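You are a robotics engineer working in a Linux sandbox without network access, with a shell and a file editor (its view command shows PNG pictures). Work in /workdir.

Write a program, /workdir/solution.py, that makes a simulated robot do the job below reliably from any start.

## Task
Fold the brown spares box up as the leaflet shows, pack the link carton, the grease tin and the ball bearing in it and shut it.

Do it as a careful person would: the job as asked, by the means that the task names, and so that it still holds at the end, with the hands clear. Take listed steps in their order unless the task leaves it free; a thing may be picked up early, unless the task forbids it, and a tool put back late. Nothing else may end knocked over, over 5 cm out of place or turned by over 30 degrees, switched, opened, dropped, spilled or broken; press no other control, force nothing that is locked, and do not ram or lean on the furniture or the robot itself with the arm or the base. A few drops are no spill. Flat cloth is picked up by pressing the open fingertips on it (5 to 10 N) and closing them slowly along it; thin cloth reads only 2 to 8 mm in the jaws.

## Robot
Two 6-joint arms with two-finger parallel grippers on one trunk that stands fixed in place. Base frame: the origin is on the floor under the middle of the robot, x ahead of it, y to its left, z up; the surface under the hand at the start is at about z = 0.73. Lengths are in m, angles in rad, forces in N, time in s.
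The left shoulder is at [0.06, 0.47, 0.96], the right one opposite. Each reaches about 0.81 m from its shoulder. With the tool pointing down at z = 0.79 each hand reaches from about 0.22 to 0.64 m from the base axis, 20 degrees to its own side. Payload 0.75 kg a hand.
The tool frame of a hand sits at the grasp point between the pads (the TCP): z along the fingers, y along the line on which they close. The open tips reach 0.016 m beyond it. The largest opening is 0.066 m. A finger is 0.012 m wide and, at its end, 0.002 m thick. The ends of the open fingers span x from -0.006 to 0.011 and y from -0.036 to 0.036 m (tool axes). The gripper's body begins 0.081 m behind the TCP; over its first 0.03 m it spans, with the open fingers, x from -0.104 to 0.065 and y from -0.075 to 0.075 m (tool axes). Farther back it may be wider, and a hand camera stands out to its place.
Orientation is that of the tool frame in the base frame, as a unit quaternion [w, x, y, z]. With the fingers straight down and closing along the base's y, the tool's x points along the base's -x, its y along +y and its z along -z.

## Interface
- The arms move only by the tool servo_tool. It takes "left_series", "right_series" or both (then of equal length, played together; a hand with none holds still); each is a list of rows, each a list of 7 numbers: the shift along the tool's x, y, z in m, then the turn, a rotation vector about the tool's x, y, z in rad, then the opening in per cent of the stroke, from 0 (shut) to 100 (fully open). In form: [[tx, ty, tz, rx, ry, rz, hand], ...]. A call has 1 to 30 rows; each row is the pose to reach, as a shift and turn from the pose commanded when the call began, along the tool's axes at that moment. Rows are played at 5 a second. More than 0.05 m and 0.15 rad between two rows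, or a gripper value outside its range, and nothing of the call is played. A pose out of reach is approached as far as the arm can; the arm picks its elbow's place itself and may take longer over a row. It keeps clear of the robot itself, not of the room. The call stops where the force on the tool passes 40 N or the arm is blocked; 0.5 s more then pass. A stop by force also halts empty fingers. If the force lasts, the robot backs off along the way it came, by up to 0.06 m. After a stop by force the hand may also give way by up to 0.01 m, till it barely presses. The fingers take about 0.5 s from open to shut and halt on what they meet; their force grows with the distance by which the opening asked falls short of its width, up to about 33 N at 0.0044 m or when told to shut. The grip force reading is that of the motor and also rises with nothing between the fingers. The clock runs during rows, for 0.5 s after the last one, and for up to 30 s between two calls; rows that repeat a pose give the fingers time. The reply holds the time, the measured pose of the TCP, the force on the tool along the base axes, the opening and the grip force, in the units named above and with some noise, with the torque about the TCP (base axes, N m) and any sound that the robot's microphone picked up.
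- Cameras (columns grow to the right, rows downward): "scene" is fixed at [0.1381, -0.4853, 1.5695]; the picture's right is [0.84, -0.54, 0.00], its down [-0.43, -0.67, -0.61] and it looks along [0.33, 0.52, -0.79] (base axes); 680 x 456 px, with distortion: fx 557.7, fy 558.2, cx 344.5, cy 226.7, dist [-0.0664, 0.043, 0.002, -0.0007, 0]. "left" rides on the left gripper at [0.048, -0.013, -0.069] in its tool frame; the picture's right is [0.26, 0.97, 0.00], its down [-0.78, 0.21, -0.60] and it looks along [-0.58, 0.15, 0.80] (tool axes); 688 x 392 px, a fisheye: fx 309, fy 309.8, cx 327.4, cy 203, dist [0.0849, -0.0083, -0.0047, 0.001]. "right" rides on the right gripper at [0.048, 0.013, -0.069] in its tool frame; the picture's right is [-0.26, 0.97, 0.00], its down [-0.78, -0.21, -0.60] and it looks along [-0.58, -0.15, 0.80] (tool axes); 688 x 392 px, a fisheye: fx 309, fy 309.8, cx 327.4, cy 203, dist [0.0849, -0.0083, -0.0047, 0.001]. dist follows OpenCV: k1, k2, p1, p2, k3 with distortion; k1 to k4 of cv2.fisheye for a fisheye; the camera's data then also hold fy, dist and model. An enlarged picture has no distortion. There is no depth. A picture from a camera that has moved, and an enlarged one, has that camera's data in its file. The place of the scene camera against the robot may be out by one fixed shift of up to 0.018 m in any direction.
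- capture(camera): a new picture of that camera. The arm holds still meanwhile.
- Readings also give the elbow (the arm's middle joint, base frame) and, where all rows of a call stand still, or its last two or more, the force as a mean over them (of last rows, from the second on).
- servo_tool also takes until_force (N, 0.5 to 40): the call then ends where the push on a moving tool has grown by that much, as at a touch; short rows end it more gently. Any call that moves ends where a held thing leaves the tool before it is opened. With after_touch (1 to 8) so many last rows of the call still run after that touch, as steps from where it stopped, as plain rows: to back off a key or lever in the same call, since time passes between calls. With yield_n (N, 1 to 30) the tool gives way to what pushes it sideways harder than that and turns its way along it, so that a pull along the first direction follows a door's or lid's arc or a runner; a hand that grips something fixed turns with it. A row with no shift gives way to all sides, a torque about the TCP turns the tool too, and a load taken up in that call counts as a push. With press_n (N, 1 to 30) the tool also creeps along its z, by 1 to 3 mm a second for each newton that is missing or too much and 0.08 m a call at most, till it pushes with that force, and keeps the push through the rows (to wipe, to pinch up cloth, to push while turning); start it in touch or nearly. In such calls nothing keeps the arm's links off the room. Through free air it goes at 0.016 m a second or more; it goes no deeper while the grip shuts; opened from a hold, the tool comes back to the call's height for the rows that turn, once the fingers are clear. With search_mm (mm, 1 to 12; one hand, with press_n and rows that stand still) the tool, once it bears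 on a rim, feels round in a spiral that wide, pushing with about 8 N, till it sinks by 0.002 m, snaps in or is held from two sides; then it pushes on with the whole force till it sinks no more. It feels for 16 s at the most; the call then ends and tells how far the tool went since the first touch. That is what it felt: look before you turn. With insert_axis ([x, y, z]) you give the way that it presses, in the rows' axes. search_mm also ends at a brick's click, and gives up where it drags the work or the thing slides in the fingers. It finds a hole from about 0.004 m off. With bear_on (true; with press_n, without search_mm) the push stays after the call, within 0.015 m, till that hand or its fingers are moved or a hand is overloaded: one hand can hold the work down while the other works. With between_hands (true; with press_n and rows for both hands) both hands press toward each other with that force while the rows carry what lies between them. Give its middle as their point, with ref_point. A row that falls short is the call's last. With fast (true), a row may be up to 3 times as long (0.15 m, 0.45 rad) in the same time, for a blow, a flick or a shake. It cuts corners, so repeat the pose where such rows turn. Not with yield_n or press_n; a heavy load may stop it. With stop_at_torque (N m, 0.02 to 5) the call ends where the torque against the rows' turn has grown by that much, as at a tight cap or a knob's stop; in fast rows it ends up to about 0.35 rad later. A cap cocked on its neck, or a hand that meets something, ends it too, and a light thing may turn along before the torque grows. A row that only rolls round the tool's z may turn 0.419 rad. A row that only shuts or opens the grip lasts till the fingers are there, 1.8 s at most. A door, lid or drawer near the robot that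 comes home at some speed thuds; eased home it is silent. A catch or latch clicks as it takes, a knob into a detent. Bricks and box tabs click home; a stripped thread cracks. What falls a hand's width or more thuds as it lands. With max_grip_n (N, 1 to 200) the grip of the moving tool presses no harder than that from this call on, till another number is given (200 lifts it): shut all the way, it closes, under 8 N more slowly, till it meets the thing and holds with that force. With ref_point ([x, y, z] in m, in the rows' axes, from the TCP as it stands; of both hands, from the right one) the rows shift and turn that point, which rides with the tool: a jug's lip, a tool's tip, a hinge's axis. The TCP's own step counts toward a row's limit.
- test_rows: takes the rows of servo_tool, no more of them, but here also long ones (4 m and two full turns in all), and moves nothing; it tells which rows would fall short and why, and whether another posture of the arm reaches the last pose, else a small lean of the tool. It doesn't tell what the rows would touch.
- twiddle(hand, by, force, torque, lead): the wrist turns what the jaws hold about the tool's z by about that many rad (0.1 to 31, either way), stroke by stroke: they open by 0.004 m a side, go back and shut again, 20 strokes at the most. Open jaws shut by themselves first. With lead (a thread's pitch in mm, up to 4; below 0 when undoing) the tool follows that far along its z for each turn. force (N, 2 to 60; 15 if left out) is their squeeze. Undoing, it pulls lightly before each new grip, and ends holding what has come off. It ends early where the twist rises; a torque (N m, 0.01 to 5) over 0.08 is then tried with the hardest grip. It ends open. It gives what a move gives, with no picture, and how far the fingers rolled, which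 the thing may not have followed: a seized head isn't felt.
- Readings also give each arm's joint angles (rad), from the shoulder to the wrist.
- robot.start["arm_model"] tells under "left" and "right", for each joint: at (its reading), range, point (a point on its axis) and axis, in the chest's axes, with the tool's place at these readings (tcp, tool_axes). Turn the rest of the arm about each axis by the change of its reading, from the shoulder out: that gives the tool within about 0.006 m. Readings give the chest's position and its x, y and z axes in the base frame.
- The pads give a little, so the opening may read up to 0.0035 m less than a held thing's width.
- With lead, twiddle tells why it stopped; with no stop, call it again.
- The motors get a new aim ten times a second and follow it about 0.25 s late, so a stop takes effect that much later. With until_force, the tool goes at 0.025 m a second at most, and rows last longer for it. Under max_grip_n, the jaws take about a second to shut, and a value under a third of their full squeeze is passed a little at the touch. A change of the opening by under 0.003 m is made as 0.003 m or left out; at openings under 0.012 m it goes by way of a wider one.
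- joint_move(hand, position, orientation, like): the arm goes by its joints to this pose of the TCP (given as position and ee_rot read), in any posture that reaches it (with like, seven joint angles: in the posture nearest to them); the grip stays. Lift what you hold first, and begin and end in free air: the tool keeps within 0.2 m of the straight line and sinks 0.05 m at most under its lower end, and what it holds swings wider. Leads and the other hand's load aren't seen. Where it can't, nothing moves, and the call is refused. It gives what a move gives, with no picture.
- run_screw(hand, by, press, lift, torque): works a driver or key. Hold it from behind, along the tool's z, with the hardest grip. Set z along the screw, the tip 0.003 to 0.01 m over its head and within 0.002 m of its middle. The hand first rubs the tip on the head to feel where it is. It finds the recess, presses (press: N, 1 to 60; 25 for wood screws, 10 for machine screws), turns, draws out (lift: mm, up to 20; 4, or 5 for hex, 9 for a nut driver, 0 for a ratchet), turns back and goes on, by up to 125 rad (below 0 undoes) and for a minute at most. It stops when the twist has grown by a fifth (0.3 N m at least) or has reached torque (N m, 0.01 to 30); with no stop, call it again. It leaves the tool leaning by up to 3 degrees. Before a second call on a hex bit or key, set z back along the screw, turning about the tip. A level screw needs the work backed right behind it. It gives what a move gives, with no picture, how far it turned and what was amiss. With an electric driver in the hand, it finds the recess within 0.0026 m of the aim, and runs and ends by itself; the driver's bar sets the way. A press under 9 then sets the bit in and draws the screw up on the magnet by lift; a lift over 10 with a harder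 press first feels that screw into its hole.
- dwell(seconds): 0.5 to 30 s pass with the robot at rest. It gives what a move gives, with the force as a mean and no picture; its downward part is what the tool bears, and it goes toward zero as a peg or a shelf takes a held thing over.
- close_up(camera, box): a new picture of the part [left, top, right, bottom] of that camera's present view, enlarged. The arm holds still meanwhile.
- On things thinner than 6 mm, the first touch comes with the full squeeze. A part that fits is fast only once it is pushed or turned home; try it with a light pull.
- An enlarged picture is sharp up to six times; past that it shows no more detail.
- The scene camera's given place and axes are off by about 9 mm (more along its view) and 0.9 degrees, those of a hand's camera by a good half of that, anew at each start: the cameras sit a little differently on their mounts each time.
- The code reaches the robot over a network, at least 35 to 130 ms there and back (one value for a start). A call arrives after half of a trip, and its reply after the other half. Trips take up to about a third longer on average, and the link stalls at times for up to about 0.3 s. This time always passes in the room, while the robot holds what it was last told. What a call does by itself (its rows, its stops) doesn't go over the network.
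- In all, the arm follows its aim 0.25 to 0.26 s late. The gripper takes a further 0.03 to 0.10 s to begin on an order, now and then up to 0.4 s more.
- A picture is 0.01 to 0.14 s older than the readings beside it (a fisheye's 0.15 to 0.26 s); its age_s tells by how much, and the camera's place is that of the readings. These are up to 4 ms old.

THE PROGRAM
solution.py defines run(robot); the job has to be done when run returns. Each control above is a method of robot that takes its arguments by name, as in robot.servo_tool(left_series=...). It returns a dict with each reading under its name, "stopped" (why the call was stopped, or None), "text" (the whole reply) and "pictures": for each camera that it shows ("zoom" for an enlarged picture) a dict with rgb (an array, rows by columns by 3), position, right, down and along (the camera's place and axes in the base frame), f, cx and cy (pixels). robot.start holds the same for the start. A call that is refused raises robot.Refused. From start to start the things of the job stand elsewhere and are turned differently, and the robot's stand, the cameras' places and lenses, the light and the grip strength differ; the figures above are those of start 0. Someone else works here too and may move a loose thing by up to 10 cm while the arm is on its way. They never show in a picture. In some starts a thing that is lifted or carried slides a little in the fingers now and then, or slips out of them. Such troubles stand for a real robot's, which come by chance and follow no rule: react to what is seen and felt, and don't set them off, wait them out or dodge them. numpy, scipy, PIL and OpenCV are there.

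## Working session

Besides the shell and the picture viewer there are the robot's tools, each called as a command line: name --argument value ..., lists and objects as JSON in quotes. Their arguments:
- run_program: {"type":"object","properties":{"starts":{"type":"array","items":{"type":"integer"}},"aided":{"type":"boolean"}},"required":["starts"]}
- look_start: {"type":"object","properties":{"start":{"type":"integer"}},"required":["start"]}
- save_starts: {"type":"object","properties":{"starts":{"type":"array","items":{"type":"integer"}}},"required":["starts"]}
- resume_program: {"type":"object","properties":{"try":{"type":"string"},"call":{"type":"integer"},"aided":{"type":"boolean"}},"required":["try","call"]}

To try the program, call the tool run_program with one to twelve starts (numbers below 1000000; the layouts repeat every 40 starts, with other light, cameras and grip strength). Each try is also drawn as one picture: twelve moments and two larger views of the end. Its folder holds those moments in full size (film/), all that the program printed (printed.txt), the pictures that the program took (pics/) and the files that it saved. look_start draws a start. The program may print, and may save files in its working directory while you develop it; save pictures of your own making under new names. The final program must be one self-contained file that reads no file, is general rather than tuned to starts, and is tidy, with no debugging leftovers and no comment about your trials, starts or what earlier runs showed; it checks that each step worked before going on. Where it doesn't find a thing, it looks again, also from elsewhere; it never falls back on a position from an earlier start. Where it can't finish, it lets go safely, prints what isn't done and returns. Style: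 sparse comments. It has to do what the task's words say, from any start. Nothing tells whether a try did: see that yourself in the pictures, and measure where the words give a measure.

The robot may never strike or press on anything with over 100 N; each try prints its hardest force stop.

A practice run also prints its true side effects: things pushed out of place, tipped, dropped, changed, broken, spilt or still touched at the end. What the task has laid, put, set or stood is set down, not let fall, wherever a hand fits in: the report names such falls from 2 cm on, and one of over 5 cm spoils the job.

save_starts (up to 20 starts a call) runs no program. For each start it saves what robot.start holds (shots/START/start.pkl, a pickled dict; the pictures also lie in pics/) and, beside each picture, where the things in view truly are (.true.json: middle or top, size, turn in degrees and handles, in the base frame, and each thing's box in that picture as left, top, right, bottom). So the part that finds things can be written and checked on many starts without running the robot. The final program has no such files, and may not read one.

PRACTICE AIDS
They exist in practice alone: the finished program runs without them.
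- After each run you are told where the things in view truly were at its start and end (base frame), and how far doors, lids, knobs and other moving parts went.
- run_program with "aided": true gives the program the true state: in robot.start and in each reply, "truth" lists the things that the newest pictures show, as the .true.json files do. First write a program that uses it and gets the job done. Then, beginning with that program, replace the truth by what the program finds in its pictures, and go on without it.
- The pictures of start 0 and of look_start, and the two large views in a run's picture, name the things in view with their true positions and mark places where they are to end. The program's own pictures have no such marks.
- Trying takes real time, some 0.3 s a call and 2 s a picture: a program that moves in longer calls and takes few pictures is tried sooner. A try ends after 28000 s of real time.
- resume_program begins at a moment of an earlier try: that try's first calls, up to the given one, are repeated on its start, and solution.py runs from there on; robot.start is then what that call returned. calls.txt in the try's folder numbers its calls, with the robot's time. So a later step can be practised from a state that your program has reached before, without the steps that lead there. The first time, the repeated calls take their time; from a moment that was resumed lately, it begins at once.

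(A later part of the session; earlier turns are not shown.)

```bash
cd /workdir/dev; cat job.py moves.py
```

```text
CREASE = 0.0016


class Job(Packer):
    def fold_up(self, name, along, R, gap, top, wait=0):
        """Over-bends a panel that already stands off the table. CREASE is a crease's torque per degree of the bend."""
        _, hinge, axis, outline, _ = PANELS[name]
        out = np.array([-axis[1], axis[0]])
        width = np.max((np.array(outline) - hinge) @ out)
        k, now = int(np.sign(R[:2, 1] @ out)), self.angles[name]

        def row(a, extra=0.7):
            spot = hinge + np.abs(axis) * along + out * (width - min(10 / np.sin(np.radians(min(a, 90))), 22))
            load = min(CREASE * a, 0.0034 * (a - now)) * 1000 / (width - 5) + extra * np.clip(a - 135, 0, 14)
            push = panel_frames({name: a})[name][:3, 2] * max(load, 0)
            return self.against(name, {name: a}, spot, R, k, gap, level=a < 90), gap, self.force(push)

        self.travel('left', frame(p=self.force([*out * 0.014, 0])) @ row(now)[0], gap)
        self.work('left', [row(a) for a in np.linspace(now, min(top, 110), 7)], step=0.01)
        self.work('left', [row(a) for a in np.linspace(min(top, 120), top, 4)], step=0.008, hold=1)
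        if wait:
            self.take(self.robot.dwell(seconds=wait))
        self.peek('top', 'left', k, 0.35, (0, 0 if name[0] == 's' else 240, 20))
        self.work('left', [row(a, 0) for a in np.linspace(top - 20, top - 55, 3)] + [(row(top - 85)[0], gap, None)], step=0.014)

    def nudge(self, name):
        """Pushes a side that has sagged outward back upright."""
        s = 1 if name[-1] == '+' else -1

        def row(a, load):
            return self.against(name, {name: a}, (s * 120, 20), stance(AX, 30 if s > 0 else 15, 2 * s), s, 0.04), 0.04, self.force([-s * load, 0, 0])

        clear = row(self.angles[name] - 16, 0)
        self.travel('left', clear[0], 0.04)
        self.work('left', [row(91, 2)], step=0.008, hold=3)
        self.work('left', [clear], step=0.008)

    def fold_ear(self, hand, name, top=140):
        """A pad pushes the ear in low down, where it hardly leans on the side; then the shut fingers over-bend it."""
        s, end = (1 if name[-1] == '+' else -1), (1 if name[0] == 'b' else -1)
        sense = int(ACROSS[hand][0])

        def row(a, load=1.0):
            angles = {**self.angles, name: a}
            late = np.clip((a - 40) / 50, 0, 1)
            R = stance(ACROSS[hand], 25 if hand == 'left' else 40, -sense * (2 + 14 * late * (s > 0)))
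            gap = 0.03 * np.clip((115 - a) / 30, 0, 1)
            spot = (s * np.interp(a, (-40, 0, 70), (96, 92, 105)), end * (129 - 6 * late))
            T = self.against(name, angles, spot, R, s * sense * (a < 85), gap, level=True)
            return T, gap, self.force(panel_frames(angles)[name][:3, 2] * load * np.clip((a - now) / 50, 0, 1.5))

        now = self.angles[name]
        self.travel(hand, frame(p=self.force([s * 0.008, 0, 0])) @ row(now)[0], 0.046)
        self.work(hand, [row(a) for a in np.linspace(now, top, 12)], step=0.012, hold=2)
        self.peek('top', hand)
        self.work(hand, [(row(a, 0)[0], 0.0, None) for a in (115, 90)], step=0.016)
        self.move(hand, frame(p=self.force([0, end * 0.02, 0])) @ self.arms[hand].goal)

    def pinch_ear(self, name, tilt=25):
        """One finger takes the ear round till it can be squeezed flat against its side."""
        s, R = (1 if name[-1] == '+' else -1), stance(AX, tilt)

        def row(a):
            gap = (9 + 46 * np.sin(np.radians(a))) / 1000
            return self.against(name, {**self.angles, name: a}, (s * 100, 128), R, -s, gap, level=True), gap, None

        first = row(self.angles[name] - 12)
        self.travel('left', first[0], first[1])
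        self.work('left', [row(a) for a in (85, 105, 125, 145)], step=0.012)
        self.work('left', [(self.at([s * 78, 41, 20], R), 0.0, None)], step=0.008, hold=8, grip=10)
        self.peek('pinched', 'left', 0, 0.3, (0, 80, 30))
        self.work('left', [row(a) for a in (145, 120, 100, 80)], step=0.014)

    def crease_inner(self, x=-28, tilt=0):
        """Bends the inner wall's two stiff creases while the front wall is held flat."""
        def row(bend, lean, gap, reach, load, pull):
            angles = dict(top=0.7 * bend, inner=0.3 * bend)
            T = self.against('inner', angles, (x, -reach), stance(AY, tilt, -lean), -1, gap)
            return T, gap, self.force(panel_frames(angles)['inner'][:3, :3] @ [0, -pull, load])

        self.hold('left', (12, -110), stance(AX, 42), 25)
        edge = on_panel('inner', 0, -190, self.angles, 0) * 1000
        R = stance(AY, tilt, -44)
        self.travel('right', self.at([x, edge[1] - 9, 12], R, -1, 0.06), 0.06)
        self.settle('right', self.at([x, edge[1] - 7, 2.5], R, -1, 0.06))
        under = self.at([x, -170, 2.5], R, -1, 0.06), 0.06, None
        path = [(30, 48, 0.055, 159, 4, 0), (43, 48, 0.045, 160, 8, 4), (56, 48, 0.036, 161, 9, 5), (70, 48, 0.032, 162, 9, 5), (85, 48, 0.03, 163, 9, 5),
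                (100, 48, 0.03, 164, 9, 5), (120, 48, 0.03, 166, 9, 5), (135, 48, 0.028, 168, 9, 5)]
        self.work('right', [under] + [row(*p) for p in path], step=0.008, hold=2)
        self.peek('top', 'right', -1, 0.3, (0, -100, 30))
        self.work('right', [row(bend, 48, 0.03, 172, 0, 0) for bend in (110, 80, 55)], step=0.012)

    def lift_front(self, x=-10, tilt=20, top=76):
        """Takes the upright inner wall between the fingers and pulls the front wall off the table by it."""
        bend, inner = self.angles['bend'], self.angles['inner']

        def row(front, gap, load):
            slope = bend + front * (98 - bend) / top
            angles = dict(front=front, top=slope - front - inner, inner=inner)
            p = on_panel('inner', x, -170, angles) * 1000
            return self.at(p, stance(AY, tilt, slope - 90)), gap, self.force(panel_frames(angles)['front'][:3, 2] * load)

        start = row(self.angles['front'], 0.03, 0)[0]
        self.travel('right', start @ frame(p=[0, 0, -0.035]), 0.03)
        self.work('right', [(start, 0.03, None)], step=0.012)
        self.work('right', [(start, 0.0, None)], hold=4, grip=20)
        self.work('right', [row(a, 0.0, 5) for a in np.linspace(10, top, 6)], step=0.008, hold=1)
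        self.peek('lift', 'right', 0, 0.3, (0, -100, 30))
        self.work('right', [row(a, 0.0, 0) for a in (60, 38)], step=0.012)
        self.work('right', [row(38, 0.04, 0)], hold=1)
        self.move('right', row(38, 0.04, 0)[0] @ frame(p=[0, 0, -0.04]))

    def roll_in(self, x=-25, tilt=25):
        """The upper finger leans the inner wall over, the lower one stands the front up; then they squeeze."""
        def row(front, slope, lean, spare, load):
            bend = slope - front
            angles = dict(front=front, top=min(0.8 * bend, 92), inner=max(0.2 * bend, bend - 92))
            F, R = panel_frames(angles), stance(AY, tilt * (1 - lean / 48), -lean)
            tip = on_panel('inner', x, -178, angles, 0)
            wall = (apply(F['front'], [[x / 1000, y, 0] for y in np.linspace(-0.138, -0.09, 49)]) - tip) @ R
            gap = np.clip(-wall[wall[:, 2] < max(wall[0, 2] + 1e-4, 0), 1].min() + spare / 1000, 0, STROKE)
            return self.against('inner', angles, (x, -178), R, 1, gap), gap, self.force(load)

        front, slope = self.angles['front'], self.angles['front'] + self.angles['bend']
        first = row(front, slope, 48, 30, (0, 0, 0))
        self.clicks = 0
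        self.travel('right', frame(p=self.force([0, -0.012, 0.012 * (slope > 130)])) @ first[0], first[1])
        start = [(front + 10, 122, 25, 1), (50, 140, 15, 2), (54, 154, 8, 3)]
        self.work('right', [first] + [row(max(f, front), max(a, slope), 48, spare, (0, 2, -down)) for f, a, spare, down in start], step=0.01)
        path = [(56, 157, 48, 0, (0, 3, -2)), (72, 159, 48, 0, (0, 4, -1)), (87, 163, 46, 0, (0, 5, 0)), (88, 178, 38, 0, (0, 4, -2)), (88, 195, 27, 0, (0, 4, -5)),
                (89, 215, 14, 0, (0, 3, -6)), (89, 238, 4, 0, (0, 3, -3)), (90, 258, 2, 0, (0, 3, 0)), (90, 270, 1, -2, (0, 3, 0))]
        for f, a, *rest in path:
            self.work('right', [row(max(f, front), max(a, slope), *rest)], step=0.008, hold=1)
            a in (163, 215, 270) and self.peek(str((f, a)), 'right', 1, 0.3, (0, -80, 40))

    def straddle_wall(self, x=-25, tilt=25):
        """Takes the rolled wall between the fingers afresh."""
        R = stance(AY, tilt, -1)
        self.travel('right', self.at([x, -91, 66], R, -1, 0.045), 0.045)
        self.work('right', [(self.at([x, -91, 21], R, -1, 0.045), 0.045, None), (self.at([x, -88, 21], R, -1, 0.008), 0.008, None)], step=0.008, hold=1)

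    def seat_wall(self, tilt=25):
        """Rocks the squeezed wall, so that the inner one slides down and its tabs find their slots."""
        low = self.tip('right', -1)
        for lean in (1, 6, 11, 4, -3, -8, -13, -16):
            T = self.at([low[0], -88, low[2]], stance(AY, tilt, -lean), -1, self.arms['right'].gap)
            if self.clicks < 2 and self.reaches('right', T):
                self.work('right', [(T, 0.0, self.force([0, 0, 4 * min(lean, 0) / 5]))], hold=2, turn=0.04)
        self.work('right', [(self.arms['right'].goal, 0.025, None)], hold=2)
        self.move('right', self.arms['right'].goal @ frame(p=[0, 0, -0.06]))
        self.peek('out', 'right', 1, 0.3, (0, -80, 40))

    def press_wall(self):
        """Presses the rolled wall down over each tab, and then square."""
        for x, force in ((-45, 15), (45, 15), (0, 29)):
            self.press('right', self.at([x, -81, 53], stance(AY, 25)), force, 0.0)
            self.lift_off('right')
AX, AY = np.array([1.0, 0.0, 0.0]), np.array([0.0, 1.0, 0.0])
WRIST, REACH = 0.216, 0.555
FRICTION = 0.42
ACROSS = {'left': AX, 'right': -AX}


def stance(close, tilt=0.0, lean=0.0):
    """Tool axes that close along close, with the hand tilted to its camera's side and then leant toward close."""
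    R = axes(DOWN, close)
    return rot(np.cross(UP, close), lean) @ rot(np.cross(UP, R[:, 0]), tilt) @ R


def fingertip(R, k, gap):
    """From the TCP to the middle of finger k's end (0: between the fingers), at the height of its lower corner."""
    return R @ [0.0033, k * gap / 2, TIP] - UP * 0.00485 * abs(R[2, 0])


class Hands(Rig):
    """Moves that are given in mm in the box's frame."""
    holder = None

    def at(self, p, R, k=0, gap=0.0):
        return self.box @ frame(R, np.asarray(p, float) / 1000 - fingertip(R, k, gap))

    def tip(self, hand, k=0):
        T = inv(self.box) @ self.arms[hand].pose()
        return (T[:3, 3] + fingertip(T[:3, :3], k, self.arms[hand].gap)) * 1000

    def force(self, f):
        return self.box[:3, :3] @ np.asarray(f, float)

    def reaches(self, hand, T):
        """Whether the arm gets to a pose with a little to spare."""
        arm = self.arms[hand]
        beyond = frame(p=0.005 * (DOWN + unit(T[:3, 3] - arm.chain.shoulder))) @ T
        return arm.chain.solve(beyond, arm.q + arm.offset)[1] < 0.001

    def above(self, hand, T, height):
        """A pose raised to this height over the table, and drawn in where the arm would be at full stretch."""
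        T = frame(T[:3, :3], [*T[:2, 3], max(TABLE + height, T[2, 3])])
        d = apply(T, [0, 0, TIP - WRIST]) - self.arms[hand].chain.shoulder
        return frame(p=-unit(d * [1, 1, 0]) * max(np.linalg.norm(d) - 0.595, 0)) @ T

    def travel(self, hand, T, gap=None, height=0.11):
        """Up, across and down to a pose."""
        arm = self.arms[hand]
        if np.linalg.norm(arm.goal[:2, 3] - T[:2, 3]) < 0.012:
            height = 0
        up, over = (self.above(hand, A, height) for A in (arm.goal, T))
        arm.trim = np.zeros(6)
        if arm.adrift:
            self.move(hand, up)
            self.anchor(hand)
        self.move(hand, (up, None, None), (over, gap, None), (T, gap, None), step=0.03, turn=0.12)

    def park(self, *hands):
        for hand in hands:
            if not np.allclose(self.arms[hand].goal, PARK[hand]):
                self.travel(hand, PARK[hand], STROKE, 0.16)

    def press(self, hand, T, force, gap=None):
        """Sets the fingertips down where T expects the surface, and bears on it."""
        arm = self.arms[hand]
        self.travel(hand, frame(p=UP * 0.025) @ T, gap)
        self.settle(hand, frame(p=UP * 0.007) @ T)
        self.move(hand, frame(p=DOWN * 0.002) @ T, step=0.005, hold=1)
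        C = frame(T[:3, :3], arm.pose()[:3, 3])
        if force:
            self.move(hand, C, push=DOWN * force, hold=1)
        return C

    def lift_off(self, hand, by=0.02):
        arm = self.arms[hand]
        C = frame(arm.goal[:3, :3], arm.pose()[:3, 3])
        self.move(hand, C, frame(p=UP * by) @ C, step=0.012)

    def let_go(self):
        """The holding hand leaves the box along its fingers."""
        if self.holder:
            hand, self.holder = self.holder[0], None
            self.lift_off(hand, 0.008)
            self.move(hand, self.arms[hand].goal @ frame(p=[0, 0, -0.03]), step=0.015)

    def back_off(self):
        """Both hands let go of whatever they touch."""
        holding, self.holder = self.holder and self.holder[0], None
        for hand in sorted(HANDS, key=lambda h: h == holding):
            arm = self.arms[hand]
            T = arm.pose()
            if T[2, 3] < TABLE + 0.2:
                with suppress(*self.mishaps):
                    self.move(hand, T, gap=min(arm.gap + 0.012, STROKE), hold=2)
                with suppress(*self.mishaps):
                    self.move(hand, T @ frame(p=[0, 0, -0.04]), step=0.012)

    def attempt(self, act, *args):
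        """Does something that may be stopped on the way; the next look tells what came of it."""
        try:
            act(*args)
        except self.mishaps as trouble:
            self.note(f'TROUBLE {trouble!r}')
            self.back_off()

    def shove(self, jobs):
        """Slides what the fingertips bear on. jobs holds each hand's goal and how hard it bears down."""
        def miss(hand):
            return (jobs[hand][0] - self.arms[hand].pose())[:3, 3] * [1, 1, 0]

        aims = {h: goal for h, (goal, _) in jobs.items()}
        ways = {h: miss(h) / max(np.linalg.norm(miss(h)), 0.012) for h in jobs}
        for _ in range(3):
            self.play({h: [(aims[h], None, jobs[h][1] * (DOWN + FRICTION * ways[h]))] for h in jobs}, step=0.012, turn=0.04, hold=1)
            self.note('    shove miss ' + ' '.join(f'{(miss(h) * 1000).round()[:2]} F {self.arms[h].force}' for h in jobs))
            if all(miss(h) @ ways[h] < 0.003 for h in jobs):
                break
            aims = {h: frame(p=np.clip(miss(h), -0.015, 0.015)) @ aims[h] for h in jobs}

    def drag(self, goal):
        """Slides the box under the left fingertips. To turn it, the right hand has to help."""
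        tilt = max(self.least_tilt('left', apply(B, [0, 0.175, 0]), AX, 16) for B in (self.box, goal))
        self.hold('left', (0, 175), stance(AX, tilt), 18, STROKE)
        left = self.holder
        if np.linalg.norm((goal - self.box)[:2, 3]) > 0.004:
            self.shove({'left': (planar(*goal[:2, 3], yaw_of(self.box)) @ inv(left[2]), 18)})
            self.follow()
        walled = 'front' not in self.loose
        if abs(yaw_of(inv(goal) @ self.box)) > 2 and (walled or self.angles['bend'] < 40):
            if walled:
                self.grip_front()
            elif self.angles['side-'] < 30:
                spot = apply(self.box, [0, -0.105, 0])
                close = np.cross(self.arms['right'].chain.shoulder - spot, UP)
                self.hold('right', (0, -105), self.box[:3, :3].T @ stance(close, self.least_tilt('right', spot, close)), 18)
            else:
                self.hold('right', (0, -50), stance(-AX, 42), 18)
            self.shove({h: (goal @ inv(held), force) for h, force, held in (left, self.holder)})
            self.release_front() if walled else self.let_go()
            self.holder = left
            self.follow()
        self.let_go()

    def grip_front(self, x=-30, tilt=35):
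        R = stance(AY, tilt)
        self.travel('right', self.at([x, -83, 68], R), 0.035)
        self.settle('right', self.at([x, -83, 60], R))
        self.move('right', self.at([x, -83, 28], R), step=0.012, hold=1)
        self.move('right', self.arms['right'].goal, gap=0, hold=4, grip=20)
        self.holder = ('right', 4, inv(self.arms['right'].pose()) @ self.box)

    def release_front(self):
        self.holder = None
        self.move('right', self.arms['right'].goal, gap=0.03, hold=1)
        clear = self.arms['right'].goal @ frame(p=[0, 0, -0.045])
        self.move('right', clear, frame(p=[0, -0.1, 0]) @ clear)

    def least_tilt(self, hand, p, close, least=0):
        d = self.arms[hand].chain.shoulder - p
        return next((t for t in range(least, 44, 2) if np.linalg.norm(d + stance(close, t)[:, 2] * WRIST) < REACH), 44)

    def follow(self):
        hand, _, held = self.holder
        B = self.arms[hand].pose() @ held
        self.box = planar(*B[:2, 3], yaw_of(B))

    def pry(self, close, hinge, out, length, tilt, top, dip=2.7):
        """Raises a flat panel: one finger bears behind the crease, the other squeezes the edge, the hand rolls."""
        arm, out = self.arms['left'], np.asarray(out, float)
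        k = -int(np.sign(np.dot(close, out)))
        span = min(length + 19, 66) / 1000
        spot = np.r_[hinge, CARD] + (length + 3.5 - span * 1000) * out
        load = DOWN * 26 - self.force(out * 4)

        def pose(lean, gap):
            return self.at(spot, stance(close, tilt, k * lean), k, gap)

        self.press('left', pose(-dip, span), 0, span)
        spot = self.tip('left', k)
        self.move('left', pose(-dip, span), push=load, hold=1)
        self.move('left', pose(-dip, span - 0.002), gap=0, push=load, hold=3, grip=9)
        self.move('left', *[pose(0.1 * i - dip, span - 0.0035) for i in range(1, 9)], gap=0, push=load)
        spot, held = self.tip('left', k), arm.gap
        for leans, pace in (((4, 10, 16), 0.015), (np.linspace(25, top, 3), 0.035)):
            if arm.gap * 1000 < length + 3:
                break
            self.move('left', *[pose(a, held - 0.001 * length * (a / 140) ** 2) for a in leans], gap=0, push=load, turn=pace)
        R, rest = arm.goal[:3, :3], apply(self.box, self.tip('left', k) / 1000)
        gaps = np.linspace(arm.gap, STROKE, 4)
        self.move('left', *[(frame(R, rest - fingertip(R, k, a)), b, load) for a, b in zip(gaps, np.minimum(gaps + 0.002, STROKE))], hold=2)
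        self.lift_off('left', 0.03)

    def against(self, name, angles, spot, R, k=0, gap=0.0, level=False):
        """The pose in which finger k (0: both) just touches the outside of a panel, its tip level with a spot of it."""
        F = panel_frames(angles)[name]
        T = frame(R, apply(F, np.r_[spot, 0] / 1000) - R @ [0.0033, k * gap / 2, TIP])
        V = np.array([finger_hull(gap, side) for side in ([k] if k else [-1, 1])])
        s = np.linspace(0, 1, 40)[:, None, None, None]
        P = apply(inv(F) @ T, (V[:, :4] * (1 - s) + V[:, 4:8] * s).reshape(-1, 3))
        way = -unit(F[:3, 2] * [1, 1, not level])
        hull = ConvexHull(np.array(PANELS[name][3]) / 1000).equations
        faces = np.vstack([np.insert(hull, 2, 0, axis=1), [0, 0, -1, 0]])
        depth = -(P @ faces[:, :3].T + faces[:, 3])
        shift = (depth / np.maximum(faces[:, :3] @ F[:3, :3].T @ way, 1e-6))[depth[:, :-1].min(1) > 0].min(1).max()
        return self.box @ frame(p=shift * way) @ T

    def hold(self, hand, spot, R, force=20, gap=0.0):
        poses = [self.at([*spot, CARD], R @ rot(AY, tilt)) for tilt in (0, 2, -2, 4, -4, 6, -6)]
        self.press(hand, next((T for T in poses if self.reaches(hand, T)), poses[0]), force, gap)
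        self.holder = (hand, force, inv(self.arms[hand].pose()) @ self.box)

    def work(self, hand, rows, **options):
        """Moves one hand through rows of (pose, opening, push) while the holding hand bears against the push."""
        other, force, _ = self.holder
        stay = self.arms[other].goal
        self.play({hand: rows, other: [(stay, None, DOWN * force - (0 if f is None else f * [0.7, 0.7, 0])) for _, _, f in rows]}, **options)
        self.follow()
```

```bash
cd /workdir/dev; cat eyes.py rig.py lab.py run.py x.py; cat ../mkx.py ../mk.sh ../lg.sh ../sm.sh
```

```text
def table_edges(cams):
    """How far the table top reaches toward the robot (x) and to its right (y)."""
    x, y = np.arange(0.2, 0.62, 0.004), np.arange(-0.42, 0.2, 0.004)
    P = np.stack([*np.meshgrid(x, y, indexing='ij'), np.full((len(x), len(y)), TABLE)], -1)
    top = seen = 0
    for cam in cams:
        card, table = card_mask(cam)
        uv = cam.project(P)
        shown = in_picture(cam, uv) & (sample((cam.hidden | card).astype(np.float32), uv) < 0.5)
        top, seen = top + shown * sample(table.astype(np.float32), uv), seen + shown
    right = np.argmax(top[x > 0.38].sum(0) > 0.3 * seen[x > 0.38].sum(0) + 5)
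    near = np.argmax(top[:, right + 3:].sum(1) > 0.6 * seen[:, right + 3:].sum(1) + 5)
    return x[near], y[right]


class Eyes(Hands):
    def watch(self, focus, hands):
        """Pictures of the box from both ends, and from different sides of its middle."""
        target = np.clip(apply(self.box, [0, focus / 1000, 0.02]), [0.37, -0.14, 0], [0.46, 0.24, 1])
        rows = {}
        for h in hands:
            arm, k = self.arms[h], 1 if h == 'left' else -1
            aside = -0.085 if len(hands) == 1 else -0.15 if k * target[1] < 0 else -0.01
            up = self.above(h, arm.goal, 0.13)
            arm.trim = np.zeros(6)
            if arm.adrift:
                self.move(h, up)
                self.anchor(h)
            rows[h] = [(up, None, None), (watch_pose(arm, target, [aside, 0.22 * k, 0.25]), STROKE, None)]
        self.play(rows, step=0.035, turn=0.12, hold=1)
        for h in hands:
            if stride(self.arms[h].pose(), self.arms[h].goal, 0.008, 0.03) > 1:
                self.note(f'    DRIFT {h} {((self.arms[h].pose() - self.arms[h].goal)[:3, 3] * 1000).round()}')
                self.anchor(h)
        cams = [self.hand_picture(h) for h in hands]
        if len(hands) == 2:
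            self.play({h: [(PARK[h], STROKE, None)] for h in hands}, step=0.04, turn=0.12)
        return cams

    def look(self, focus=0, hands=HANDS, loose=None):
        """Brings the box's place and angles up to date, with what the last step should have done as a second guess."""
        guesses = [self.angles] + [{**self.angles, **self.hoped}] * bool(self.hoped)
        self.hoped = {}
        for aim in (focus, focus + 40, focus - 60, focus + 100):
            box, angles, fit = fit_box(self.watch(aim, hands), self.box, guesses, loose or self.loose)
            self.note(f'    fit {fit:.2f}')
            if fit > 0.78:
                near = stride(box, self.box, 0.04, 0.2) < 1
                self.box, self.angles = box, angles
                if self.holder:
                    self.holder = (*self.holder[:2], inv(self.arms[self.holder[0]].pose()) @ box)
                if near:
                    return
        raise Trouble('the box is not to be seen')
HANDS = ('left', 'right')
STROKE = 0.066
DOWN = np.array([0.0, 0.0, -1.0])
STIFFNESS = np.array([68.0, 240.0, 220.0, 60.0, 130.0, 30.0])
SAG = np.array([0, 2.23, 2.5, 10.7, 6.3, 0]) / 1000
PLAY = np.array([4.8, 3.0, 5.7, 2.7, 2.4, 5.4]) / 1000
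DRAG = np.array([0, 1.14, 0.7, 0, 0, 0]) / 1000


class Trouble(Exception):
    pass


def stride(A, B, step, turn):
    return max(np.linalg.norm(A[:3, 3] - B[:3, 3]) / step, np.linalg.norm(rotvec(A[:3, :3].T @ B[:3, :3])) / turn)


def subdivide(rows, sizes):
    counts = np.maximum(np.ceil(sizes - 0.02), 1)
    return [(blend(A, B, s), a + (b - a) * s, e + (f - e) * s)
            for (A, a, e), (B, b, f), n in zip(rows, rows[1:], counts) for s in np.arange(1, n + 1) / n]


class Arm:
    """Turns true poses of a hand into the poses that its readings and orders use, and back."""

    def __init__(self, start, hand):
        self.hand = hand
        self.chain = Chain(start, hand)
        self.offset, self.lean, self.trim = np.zeros((3, 6))
        self.mount, self.lens = MOUNT[hand], Camera(start['pictures'][hand])
        self.read(start)
        self.resume(start)
        self.grip, self.gentle = self.gap, False

    def read(self, reply):
        h = self.hand
        self.q = self.chain.solve(read_pose(reply, h), np.array(reply[h + '_joint angles'])[self.chain.used])[0]
        self.gap = reply[h + '_finger_gap']
        self.force = np.array(reply[h + '_force'])  # dev

    def resume(self, reply):
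        self.cmd, self.goal, self.push, self.adrift = read_pose(reply, self.hand), self.pose(), np.zeros(3), True

    def pose(self):
        return self.chain.forward(self.q + self.offset)[0]

    def orders(self, rows):
        """What to ask of the soft joints for rows of true pose, opening and push, allowing for sag and friction."""
        out, lean, cmd = [], self.lean, self.cmd
        q = last = self.q + self.offset
        for T, gap, push in rows:
            q, miss = self.chain.solve(T, q)
            if miss > 0.004:
                raise Trouble(f'the {self.hand} hand cannot reach {T[:3, 3].round(3)}')
            torque, weight = self.chain.jacobian(q)[1][:3].T @ push, self.chain.weight(q)
            want = q + torque / STIFFNESS
            lean = np.clip(lean + (want - last) / 0.002, -1, 1)
            q_cmd = want - self.offset + self.trim - SAG * weight + lean * (PLAY + DRAG * np.abs(weight - torque))
            before, cmd = cmd, self.chain.forward(q_cmd)[0]
            size = max(stride(before, cmd, 0.047, 0.142), np.abs(want - last).max() / 0.17)
            out.append(dict(cmd=cmd, lean=lean, goal=T, grip=gap, push=push, size=size))
            last = want
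        return out


class Rig:
    clicks = 0

    def __init__(self, robot):
        self.robot = robot
        self.arms = {h: Arm(robot.start, h) for h in HANDS}
        self.reply = robot.start

    @property
    def mishaps(self):
        return Trouble, self.robot.Refused, ValueError

    def listen(self, reply):
        self.clicks += sum(line.count('click') for line in reply['text'].splitlines() if line.startswith('heard'))
        return reply

    def take(self, reply):
        self.reply = self.listen(reply)
        for arm in self.arms.values():
            arm.read(reply)

    def anchor(self, hand):
        """Gives the present order once more in absolute terms, so that later shifts count from a known pose."""
        arm = self.arms[hand]
        x, y, z, w = Rot.from_matrix(arm.cmd[:3, :3]).as_quat().tolist()
        self.take(self.robot.joint_move(hand=hand, position=arm.cmd[:3, 3].tolist(), orientation=[w, x, y, z],
                                        like=self.reply[hand + '_joint angles']))
        arm.adrift = False

    def grip_limit(self, hands, grip):
        """A limit on the grip is lifted only once the jaws have let go: told to shut, they would squeeze in full."""
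        arms = [self.arms[h] for h in hands]
        if not grip and not any(arm.gentle and arm.grip > 0 for arm in arms):
            return {}
        for arm in arms:
            arm.gentle = bool(grip)
        return dict(max_grip_n=grip or 200)

    def play(self, paths, step=0.025, turn=0.1, hold=0, grip=None, carrying=False):
        """Moves the hands through equally long lists of (true pose, opening in m, push in N)."""
        rows = {}
        for h, path in paths.items():
            rows[h] = [(self.arms[h].goal, self.arms[h].grip, self.arms[h].push)]
            for T, gap, push in path:
                rows[h].append((T, rows[h][-1][1] if gap is None else gap, np.zeros(3) if push is None else np.array(push, float)))
        sizes = [[max(stride(A, B, step, turn), 0.1) + np.linalg.norm(f - e) / 6 for (A, _, e), (B, _, f) in zip(r, r[1:])] for r in rows.values()]
        rows = {h: subdivide(r, np.max(sizes, 0)) + r[-1:] * hold for h, r in rows.items()}
        while rows[h]:
            sizes = np.max([[o['size'] for o in self.arms[h].orders(r)] for h, r in rows.items()], 0)
            rows = {h: subdivide([(self.arms[h].goal, self.arms[h].grip, self.arms[h].push)] + r, sizes) for h, r in rows.items()}
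            orders = {h: self.arms[h].orders(r[:30]) for h, r in rows.items()}
            series = {}
            for h in paths:
                steps = [(inv(self.arms[h].cmd) @ o['cmd'], o['grip']) for o in orders[h]]
                series[h + '_series'] = [[*D[:3, 3].tolist(), *rotvec(D[:3, :3]).tolist(), float(np.clip(100 * gap / STROKE, 0, 100))]
                                         for D, gap in steps]
            reply = self.robot.servo_tool(**series, **self.grip_limit(paths, grip))
            short = re.search(r'.*out of reach.*', reply['text'])
            stop = reply['stopped'] or (short[0] if short else '')
            row = re.search(r'row (\d+)', stop)
            done = min(int(row[1]), len(orders[h])) if row else len(orders[h])
            self.take(reply)
            if stop and (carrying or 'left the tool' not in stop):
                for h, arm in self.arms.items():
                    arm.grip = orders[h][done - 1]['grip'] if h in paths else arm.grip
                    arm.resume(reply)
                raise Trouble(stop)
            for h in paths:
                vars(self.arms[h]).update(orders[h][done - 1])
                if stop:
                    self.arms[h].resume(reply)
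            rows = {h: r[min(done, len(r) - bool(stop)):] for h, r in rows.items()}

    def move(self, hand, *goals, gap=None, push=None, **options):
        self.play({hand: [g if isinstance(g, tuple) else (g, gap, push) for g in goals]}, **options)

    def settle(self, hand, T, gap=None, tolerance=0.0015, tries=2, **options):
        """Goes to a pose in free air and takes out what the arm lags."""
        arm = self.arms[hand]
        self.move(hand, T, gap=gap, **options)
        for _ in range(tries):
            if np.linalg.norm(T[:3, 3] - arm.pose()[:3, 3]) < tolerance:
                break
            arm.trim = arm.trim + 0.6 * (arm.chain.solve(T, arm.q)[0] - arm.q - arm.offset)
            self.move(hand, T)

    def hand_picture(self, hand):
        cam, arm = Camera(self.listen(self.robot.capture(camera=hand))['pictures'][hand]), self.arms[hand]
        cam.T, cam.hidden = arm.pose() @ arm.mount, finger_shadow(cam, arm.mount, arm.gap)
        return cam
import pickle, time, os, traceback
np.set_printoptions(suppress=True, linewidth=200)
NAMES = {'left side': 'side-', 'right side': 'side+', 'left front ear': 'fear-', 'right front ear': 'fear+', 'left back ear': 'bear-', 'right back ear': 'bear+',
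         'front wall': 'front', 'wall top': 'top', 'inner wall': 'inner', 'back wall': 'back', 'lid': 'lid', 'lid flap': 'flap', 'left lid wing': 'wing-', 'right lid wing': 'wing+'}
PIVOTS = {'inner': (0, -143.3), 'top': (0, -136.6), 'front': (0, -86.6), 'back': (0, 86.6), 'lid': (0, 136.7), 'side+': (81.5, 0), 'side-': (-81.5, 0), 'fear+': (107.3, -83.2),
          'fear-': (-107.3, -83.2), 'bear+': (107.3, 83.2), 'bear-': (-107.3, 83.2), 'wing+': (76.8, 218.3), 'wing-': (-76.8, 218.3)}
LOG = open('log.txt', 'a', buffering=1)
def log(*a): print(*a, file=LOG)

class Spy:
    """Development wrapper: counts calls and keeps the truth."""
    def __init__(self, robot):
        self._r, self.start, self.n, self.truth, self.fresh, self.file, self.t = robot, robot.start, 0, {}, {}, None, 0
        self.Refused, self.last = robot.Refused, robot.start
        self._note(robot.start)
    def _note(self, r):
        for t in r.get('truth') or []: self.truth[t['name']] = self.fresh[t['name']] = t
        for k, pic in (r.get('pictures') or {}).items():
            self.file = f'v{self.n:04d}_{k}'
            if self.n: cv2.imwrite(self.file + '.png', pic['rgb'][:, :, ::-1]); pickle.dump({a: b for a, b in pic.items() if a != 'rgb'}, open(self.file + '.pkl', 'wb'))
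        self.t = r.get('time', self.t)
    def __getattr__(self, name):
        def call(**kw):
            r = getattr(self._r, name)(**kw); self.n += 1; self._note(r)
            for line in r['text'].split('\n'):
                if line and not re.match(r'(taken|time|stops so far|left_|right_|chest|.*joints allow|.*times; it has|.*picture|.*\.png)', line): log('  TEXT', self.n, line[:260])
            if r.get('stopped') and 'left the tool' not in r['stopped']:
                for h in HANDS:
                    log('  STOP', h, 'before', self.last.get(h + '_position'), self.last.get(h + '_force'), 'after', r[h + '_position'], r[h + '_force'], r[h + '_joint angles'], np.round(kw.get(h + '_series', [[0]])[:3], 3).tolist())
            if 'left_position' in r: self.last = r
            return r
        return call

class Lab(Task):
    STEPS = ('begin', 'raise_panels', 'fold_sides', 'fold_ears', 'fold_front', 'crease_ears', 'pack', 'raise_lid_panels', 'fold_lid_panels', 'shut')
    trace = ''; peeks = True; shown = {}
    def note(self, text): log(f'[{self.robot.n} {self.robot.t:.0f}s] {text}')
    @property
    def aided(self): return bool(self.robot.truth)
    def checkpoint(self, name, quiet=False):
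        d = {k: v for k, v in self.__dict__.items() if k not in ('robot', 'reply', 'arms', 'cams')}
        d['_arms'] = {h: {k: (v.__dict__ if k in ('chain', 'lens') else v) for k, v in a.__dict__.items()} for h, a in self.arms.items()}
        d['_n'], d['_truth'] = self.robot.n, self.robot.truth
        pickle.dump(d, open(f'ck_{name}.pkl', 'wb')); quiet or self.note(f'=== checkpoint {name}')
    @classmethod
    def restore(cls, robot, path):
        d = pickle.load(open(path, 'rb')); g = cls.__new__(cls)
        def mk(c, dd):
            o = c.__new__(c); o.__dict__.update(dd); return o
        g.__dict__.update({k: v for k, v in d.items() if k[0] != '_'})
        g.robot, g.reply = Spy(robot), robot.start
        g.robot.n = d['_n']; g.robot.truth = {**d['_truth'], **g.robot.truth}
        g.arms = {h: mk(Arm, {k: mk(Chain, v) if k == 'chain' else mk(Camera, v) if k == 'lens' else v for k, v in a.items()}) for h, a in d['_arms'].items()}
        g.__dict__.setdefault('sought', {})
        return g
    def scene_picture(self, centre, width):
        if 'scene_' not in self.__dict__:
            self.scene_ = {k: v for k, v in Camera(self.robot.capture(camera='scene')['pictures']['scene']).__dict__.items()}
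        scene = Camera.__new__(Camera); scene.__dict__.update(self.scene_)
        rows, cols = scene.rgb.shape[:2]; u, v = scene.project(centre)
        w = min(width * scene.f[0] / np.linalg.norm(scene.T[:3, 3] - centre), cols) / 2; h = w * rows / cols
        u, v = np.clip(u, w, cols - w), np.clip(v, h, rows - h)
        self.robot.close_up(camera='scene', box=[int(u - w), int(v - h), int(u + w), int(v + h)])
    def read_truth(self):
        """True pose (refined from the pivots) and angles, from the freshest pictures."""
        fresh = {NAMES[n[17:]]: t for n, t in self.robot.fresh.items() if n[17:] in NAMES}
        self.true_angles = A = {**getattr(self, 'true_angles', {}), **{n: t['now'] for n, t in fresh.items()}}
        b = self.robot.truth['brown spares box']; B = planar(*b['centre'][:2], b['yaw'])
        use = [n for n in fresh if n in PIVOTS]
        if len(use) > 4 and not b['tilt']:
            P = np.array([on_panel(n, *PIVOTS[n], A)[:2] for n in use]); Q = np.array([fresh[n]['pivot'][:2] for n in use])
            p, q = P - P.mean(0), Q - Q.mean(0); yaw = np.degrees(np.arctan2((p[:, 0] * q[:, 1] - p[:, 1] * q[:, 0]).sum(), (p * q).sum()))
            B = planar(*(Q.mean(0) - rot(UP, yaw)[:2, :2] @ P.mean(0)), yaw)
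        self.__dict__.setdefault('gauge', self.box @ inv(B))
        return self.gauge @ B, A, [n for n in NAMES.values() if n not in fresh], b
    def report(self, tag, B, A, missing, b, before=None):
        d = inv(self.box if before is None else before) @ B
        changed = {n: v for n, v in A.items() if abs(v - self.shown.get(n, 0)) > 1.5}; self.shown = {**self.shown, **changed}
        self.note(f"  {tag} | " + ' '.join(f'{n}={v:.0f}' for n, v in sorted(changed.items())) + f" | off {d[0, 3] * 1000:.0f} {d[1, 3] * 1000:.0f} {yaw_of(d):.1f}"
                  + (f" z{b['centre'][2] * 1000 - 731:.0f} tilt{b['tilt']}" if b['tilt'] or b['centre'][2] > 0.7325 else ''))
    def keep(self, kind, **kw):
        with open('views.pkl', 'ab') as f: pickle.dump(dict(kind=kind, n=self.robot.n, **kw), f)
    def hand_picture(self, hand):
        cam = super().hand_picture(hand); cam.meta = (self.robot.file, cam.T, self.arms[hand].mount, self.arms[hand].gap); self.cams = {**getattr(self, 'cams', {}), hand: cam.meta}; return cam
    def stow(self, *a):
        if 'gauge' not in self.__dict__:
            self.note(f'edges {np.round(self.edges, 3)} views {[(a, b, float(c)) for a, b, c in self.views if c > 5 or b < 100]}')
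            if self.aided: self.robot.fresh = {}; self.scene_picture(apply(self.box, [0, 0.07, 0]), 0.5); self.read_truth()
            else: self.gauge = np.eye(4)
        super().stow(*a)
    def survey(self, focus=0):
        if self.aided: self.robot.fresh = {}; self.scene_picture(apply(self.box, [0, focus / 1000, 0.02]), 0.5); self.early = self.read_truth()[2]
        super().survey(focus); self.checkpoint(str(self.robot.n), True)
    def look(self, focus=0, hands=HANDS, loose=None):
        self.robot.fresh, self.cams, before, hoped = {}, {}, (self.box, dict(self.angles)), dict(self.hoped)
        try: super().look(focus, hands, loose)
        finally:
            tag = f'look ({self.box[0, 3]:.3f} {self.box[1, 3]:.3f} {yaw_of(self.box):.0f})'
            if self.aided:
                t = list(self.read_truth()); t[2] = [n for n in t[2] if n in getattr(self, 'early', t[2])]; self.early = list(NAMES.values())
                A = {**t[1], 'bend': t[1].get('top', 0) + t[1].get('inner', 0)}; d = inv(t[0]) @ self.box
                wrong = ' '.join(f'{n}:{self.angles[n]:.0f}/{A[n]:.0f}' for n in self.loose if n in A and n not in t[2] and abs(A[n] - self.angles[n]) > 4.5)
                self.report(tag + (f' WRONG {wrong}' if wrong else '') + (f' POSE {(d[:2, 3] * 1000).round(1)} {yaw_of(d):.1f}' if stride(d, np.eye(4), 0.0035, 0.02) > 1 else ''), *t, before[0])
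            else:
                t = (self.box, {n: a for n, a in self.angles.items() if n != 'bend'}, [], dict(tilt=0, centre=[0, 0, 0])); self.report(tag, *t, before[0])
            self.keep('box', cams=self.cams, before=before, hoped=hoped, loose=loose or self.loose, box=t[0], angles=dict(t[1]), missing=t[2], focus=focus, aided=self.aided)
    def peek(self, tag='', h=None, k=0, size=0.4, at=(0, 0, 30)):
        if not (self.peeks and self.aided): return
        self.robot.fresh = {}; self.scene_picture(apply(self.box, np.array(at) / 1000), size)
        self.report(f'peek {tag} ' + ('' if h is None else f"tip {self.tip(h, k).round(1)} F {self.arms[h].force} gap {self.arms[h].gap * 1000:.0f}"), *self.read_truth())
    def true_things(self):
        return {n: self.gauge @ planar(*t['centre'][:2], t['yaw']) for n, t in self.robot.fresh.items() if n in THINGS}
    def overviews(self, *a):
        for cam in super().overviews(*a):
            if 'gauge' in self.__dict__: self.keep('things', cam=cam.meta, things=self.true_things(), box=self.box)
            yield cam
    def find_things(self, names, *a):
        n = self.robot.n; super().find_things(names, *a)
        for name in names:
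            if name in self.robot.truth:
                t = self.robot.truth[name]; d = (self.things[name] - self.gauge @ planar(*t['centre'][:2], 0))[:2, 3] * 1000
                if np.abs(d).max() > 8: self.note(f'WRONG {name} {d.round()} true {t["centre"]} tilt {t.get("tilt")}')
        if self.robot.n - n > 5: self.note(f'    found after {self.robot.n - n} calls')
    def hover(self, name, f):
        self.robot.fresh = {}; r = super().hover(name, f)
        self.keep('thing', cam=self.cams['right'], name=name, things=self.true_things(), box=self.box)
        if r is None: self.note(f'MOVED? {name} from {self.things[name][:2, 3].round(3)} true {self.robot.truth.get(name, {}).get("centre")}')
        return r
    def play(self, paths, **kw):
        try: super().play(paths, **kw)
        finally:
            for h in paths:
                if h[0] in self.trace:
                    a = self.arms[h]; e = np.degrees(rotvec(a.goal[:3, :3].T @ a.pose()[:3, :3]))
                    f = lambda v: ','.join(f'{x:.1f}' for x in v)
                    log(f"     {self.robot.n}{h[0]} {f(self.tip(h, -1))} / {f(self.tip(h, 1))} g{a.gap * 1000:.1f}/{self.reply[h + '_grip_force']:.0f} F{','.join(f'{x:.0f}' for x in a.force)} d{','.join(f'{x:.0f}' for x in (a.pose() - a.goal)[:3, 3] * 1000)} r{f(e)}")
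    def pry(self, *a, **k):
        self.trace = 'l'
        try: super().pry(*a, **k)
        finally: self.trace = ''
    def steps(self, first='begin', last='shut'):
        S = self.STEPS
        for step in S[S.index(first):S.index(last) + 1]:
            try:
                if step != 'begin': self.checkpoint(step)
                getattr(self, step)()
            except (Trouble, self.robot.Refused) as e:
                self.note(f'FAILED {step}: {e}'); print('FAILED', step, e); return
            except Exception:
                traceback.print_exc(); return
        self.checkpoint('end'); print('done', self.robot.n, round(self.robot.t))
STAGES = (('finding the blank', [Task.begin]),
          ('folding the box up', [Task.raise_panels, Task.fold_sides, Task.fold_ears, Task.fold_front, Task.crease_ears]),
          ('packing it', [Task.pack]),
          ('shutting it', [Task.raise_lid_panels, Task.fold_lid_panels, Task.shut]))


def run(robot):
    task = Task(robot)
    for done, (_, steps) in enumerate(STAGES):
        try:
            for step in steps:
                step(task)
        except task.mishaps as trouble:
            print(f'Stopped: {trouble}. Not done: ' + ', '.join(what for what, _ in STAGES[done:]) + '.')
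            task.attempt(task.back_off)
            for hand in HANDS:
                task.attempt(task.park, hand)
            return
    print('The box is folded, packed and shut.')
RESUMES = [(1435.5, '/workdir/runs/100_start58/ck_end.pkl', "def show(tag):\n    g.robot.fresh = {}; g.scene_picture(apply(g.box, [0, 0, 0.03]), 0.3); A = g.read_truth()[1]\n    log(tag, {k: round(A[k], 1) for k in ('back', 'lid', 'flap', 'front', 'top', 'inner', 'wing-', 'wing+')}, g.tip('right').round(1), g.arms['right'].force)\nshow('before')\nfor y, f, w in ((-60, 6, 0), (-60, 12, 3), (40, 10, 3)):\n    g.press('right', g.at([0, y, 54], stance(AY, 25)), f, 0.0)\n    w and g.take(g.robot.dwell(seconds=w))\n    show(f'pressed {y} {f}')\n    g.lift_off('right'); show('lifted')\n    g.take(g.robot.dwell(seconds=10)); show('10 s')\n")]
def run(robot):
    t = robot.start['time']
    if t < 1: return Lab(Spy(robot)).steps()
    _, path, code = min(RESUMES, key=lambda r: abs(r[0] - t)); g = Lab.restore(robot, path); log(path, t)
    try: exec(code, {**globals(), "g": g})
    except Exception as e: print(repr(e))
"""mkx.py run:checkpoint[:code] ... -> dev/x.py that resumes each; whole runs use steps()."""
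import sys,pickle,os,re
rows=[]
for a in sys.argv[1:]:
    run,ck,*code=a.split(':',2); path=f'/workdir/runs/{run}/ck_{ck}.pkl'; n=pickle.load(open(path,'rb'))['_n']
    t=float([l for l in open(f'runs/{run}/calls.txt') if l.split()[0]==str(n)][0].split()[1])
    rows.append((t,path,code[0] if code else f"g.steps('{ck}')")); print(run,'call',n,'t',t)
open('dev/x.py','w').write(f'''RESUMES = {rows!r}
def run(robot):
    t = robot.start['time']
    if t < 1: return Lab(Spy(robot)).steps()
    _, path, code = min(RESUMES, key=lambda r: abs(r[0] - t)); g = Lab.restore(robot, path); log(path, t)
    try: exec(code, {{**globals(), "g": g}})
    except Exception as e: print(repr(e))
''')
os.system('./mk.sh lab x')
#!/bin/sh
cd /workdir; (for f in core model vision sight things kin rig calib moves eyes pack job lid main "$@"; do cat dev/$f.py; echo; echo; done) > solution.py; python3 -m py_compile solution.py && echo built
#!/bin/sh
grep -v '^     [0-9]*[lr] ' /workdir/runs/$1/log.txt | grep -v 'shove\| rake ' | sed 's/the commanded pose is now the measured one//; s/(the readings are from after the stop)//; s/ ???* | off/ | off/' | cut -c1-${2:-170}
#!/bin/sh
for d in /workdir/runs/$1*; do echo "== $(basename $d)"; grep -E '#[1-9]|TROUBLE|STOP|WRONG|POSE|CARRY|DRIFT|MOVED|FAILED|fit 0\.[0-7]|TEXT|astray \[.[a-z]' $d/log.txt | grep -vE 'click|left the tool.*measured one|WRONG bend:[0-9]*/[0-9]* \||WRONG back:9./9. lid:[56]' | sed 's/the commanded pose is now the measured one//; s/(the readings are from after the stop)//; s/ | off.*//; s/look ([^)]*)//' | cut -c1-${2:-150}; done
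```

```bash
cd /workdir; ./mk.sh lab x; cat runs/105_start76/printed.txt; cat runs/105_start69/printed.txt; ls runs/105_start76 | head
```

```text
built
Stopped: could not roll the inner wall in. Not done: folding the box up, packing it, shutting it.
Stopped: could not shut the lid. Not done: shutting it.
calls.txt
film
film.png
pics
printed.txt
solution.py
```

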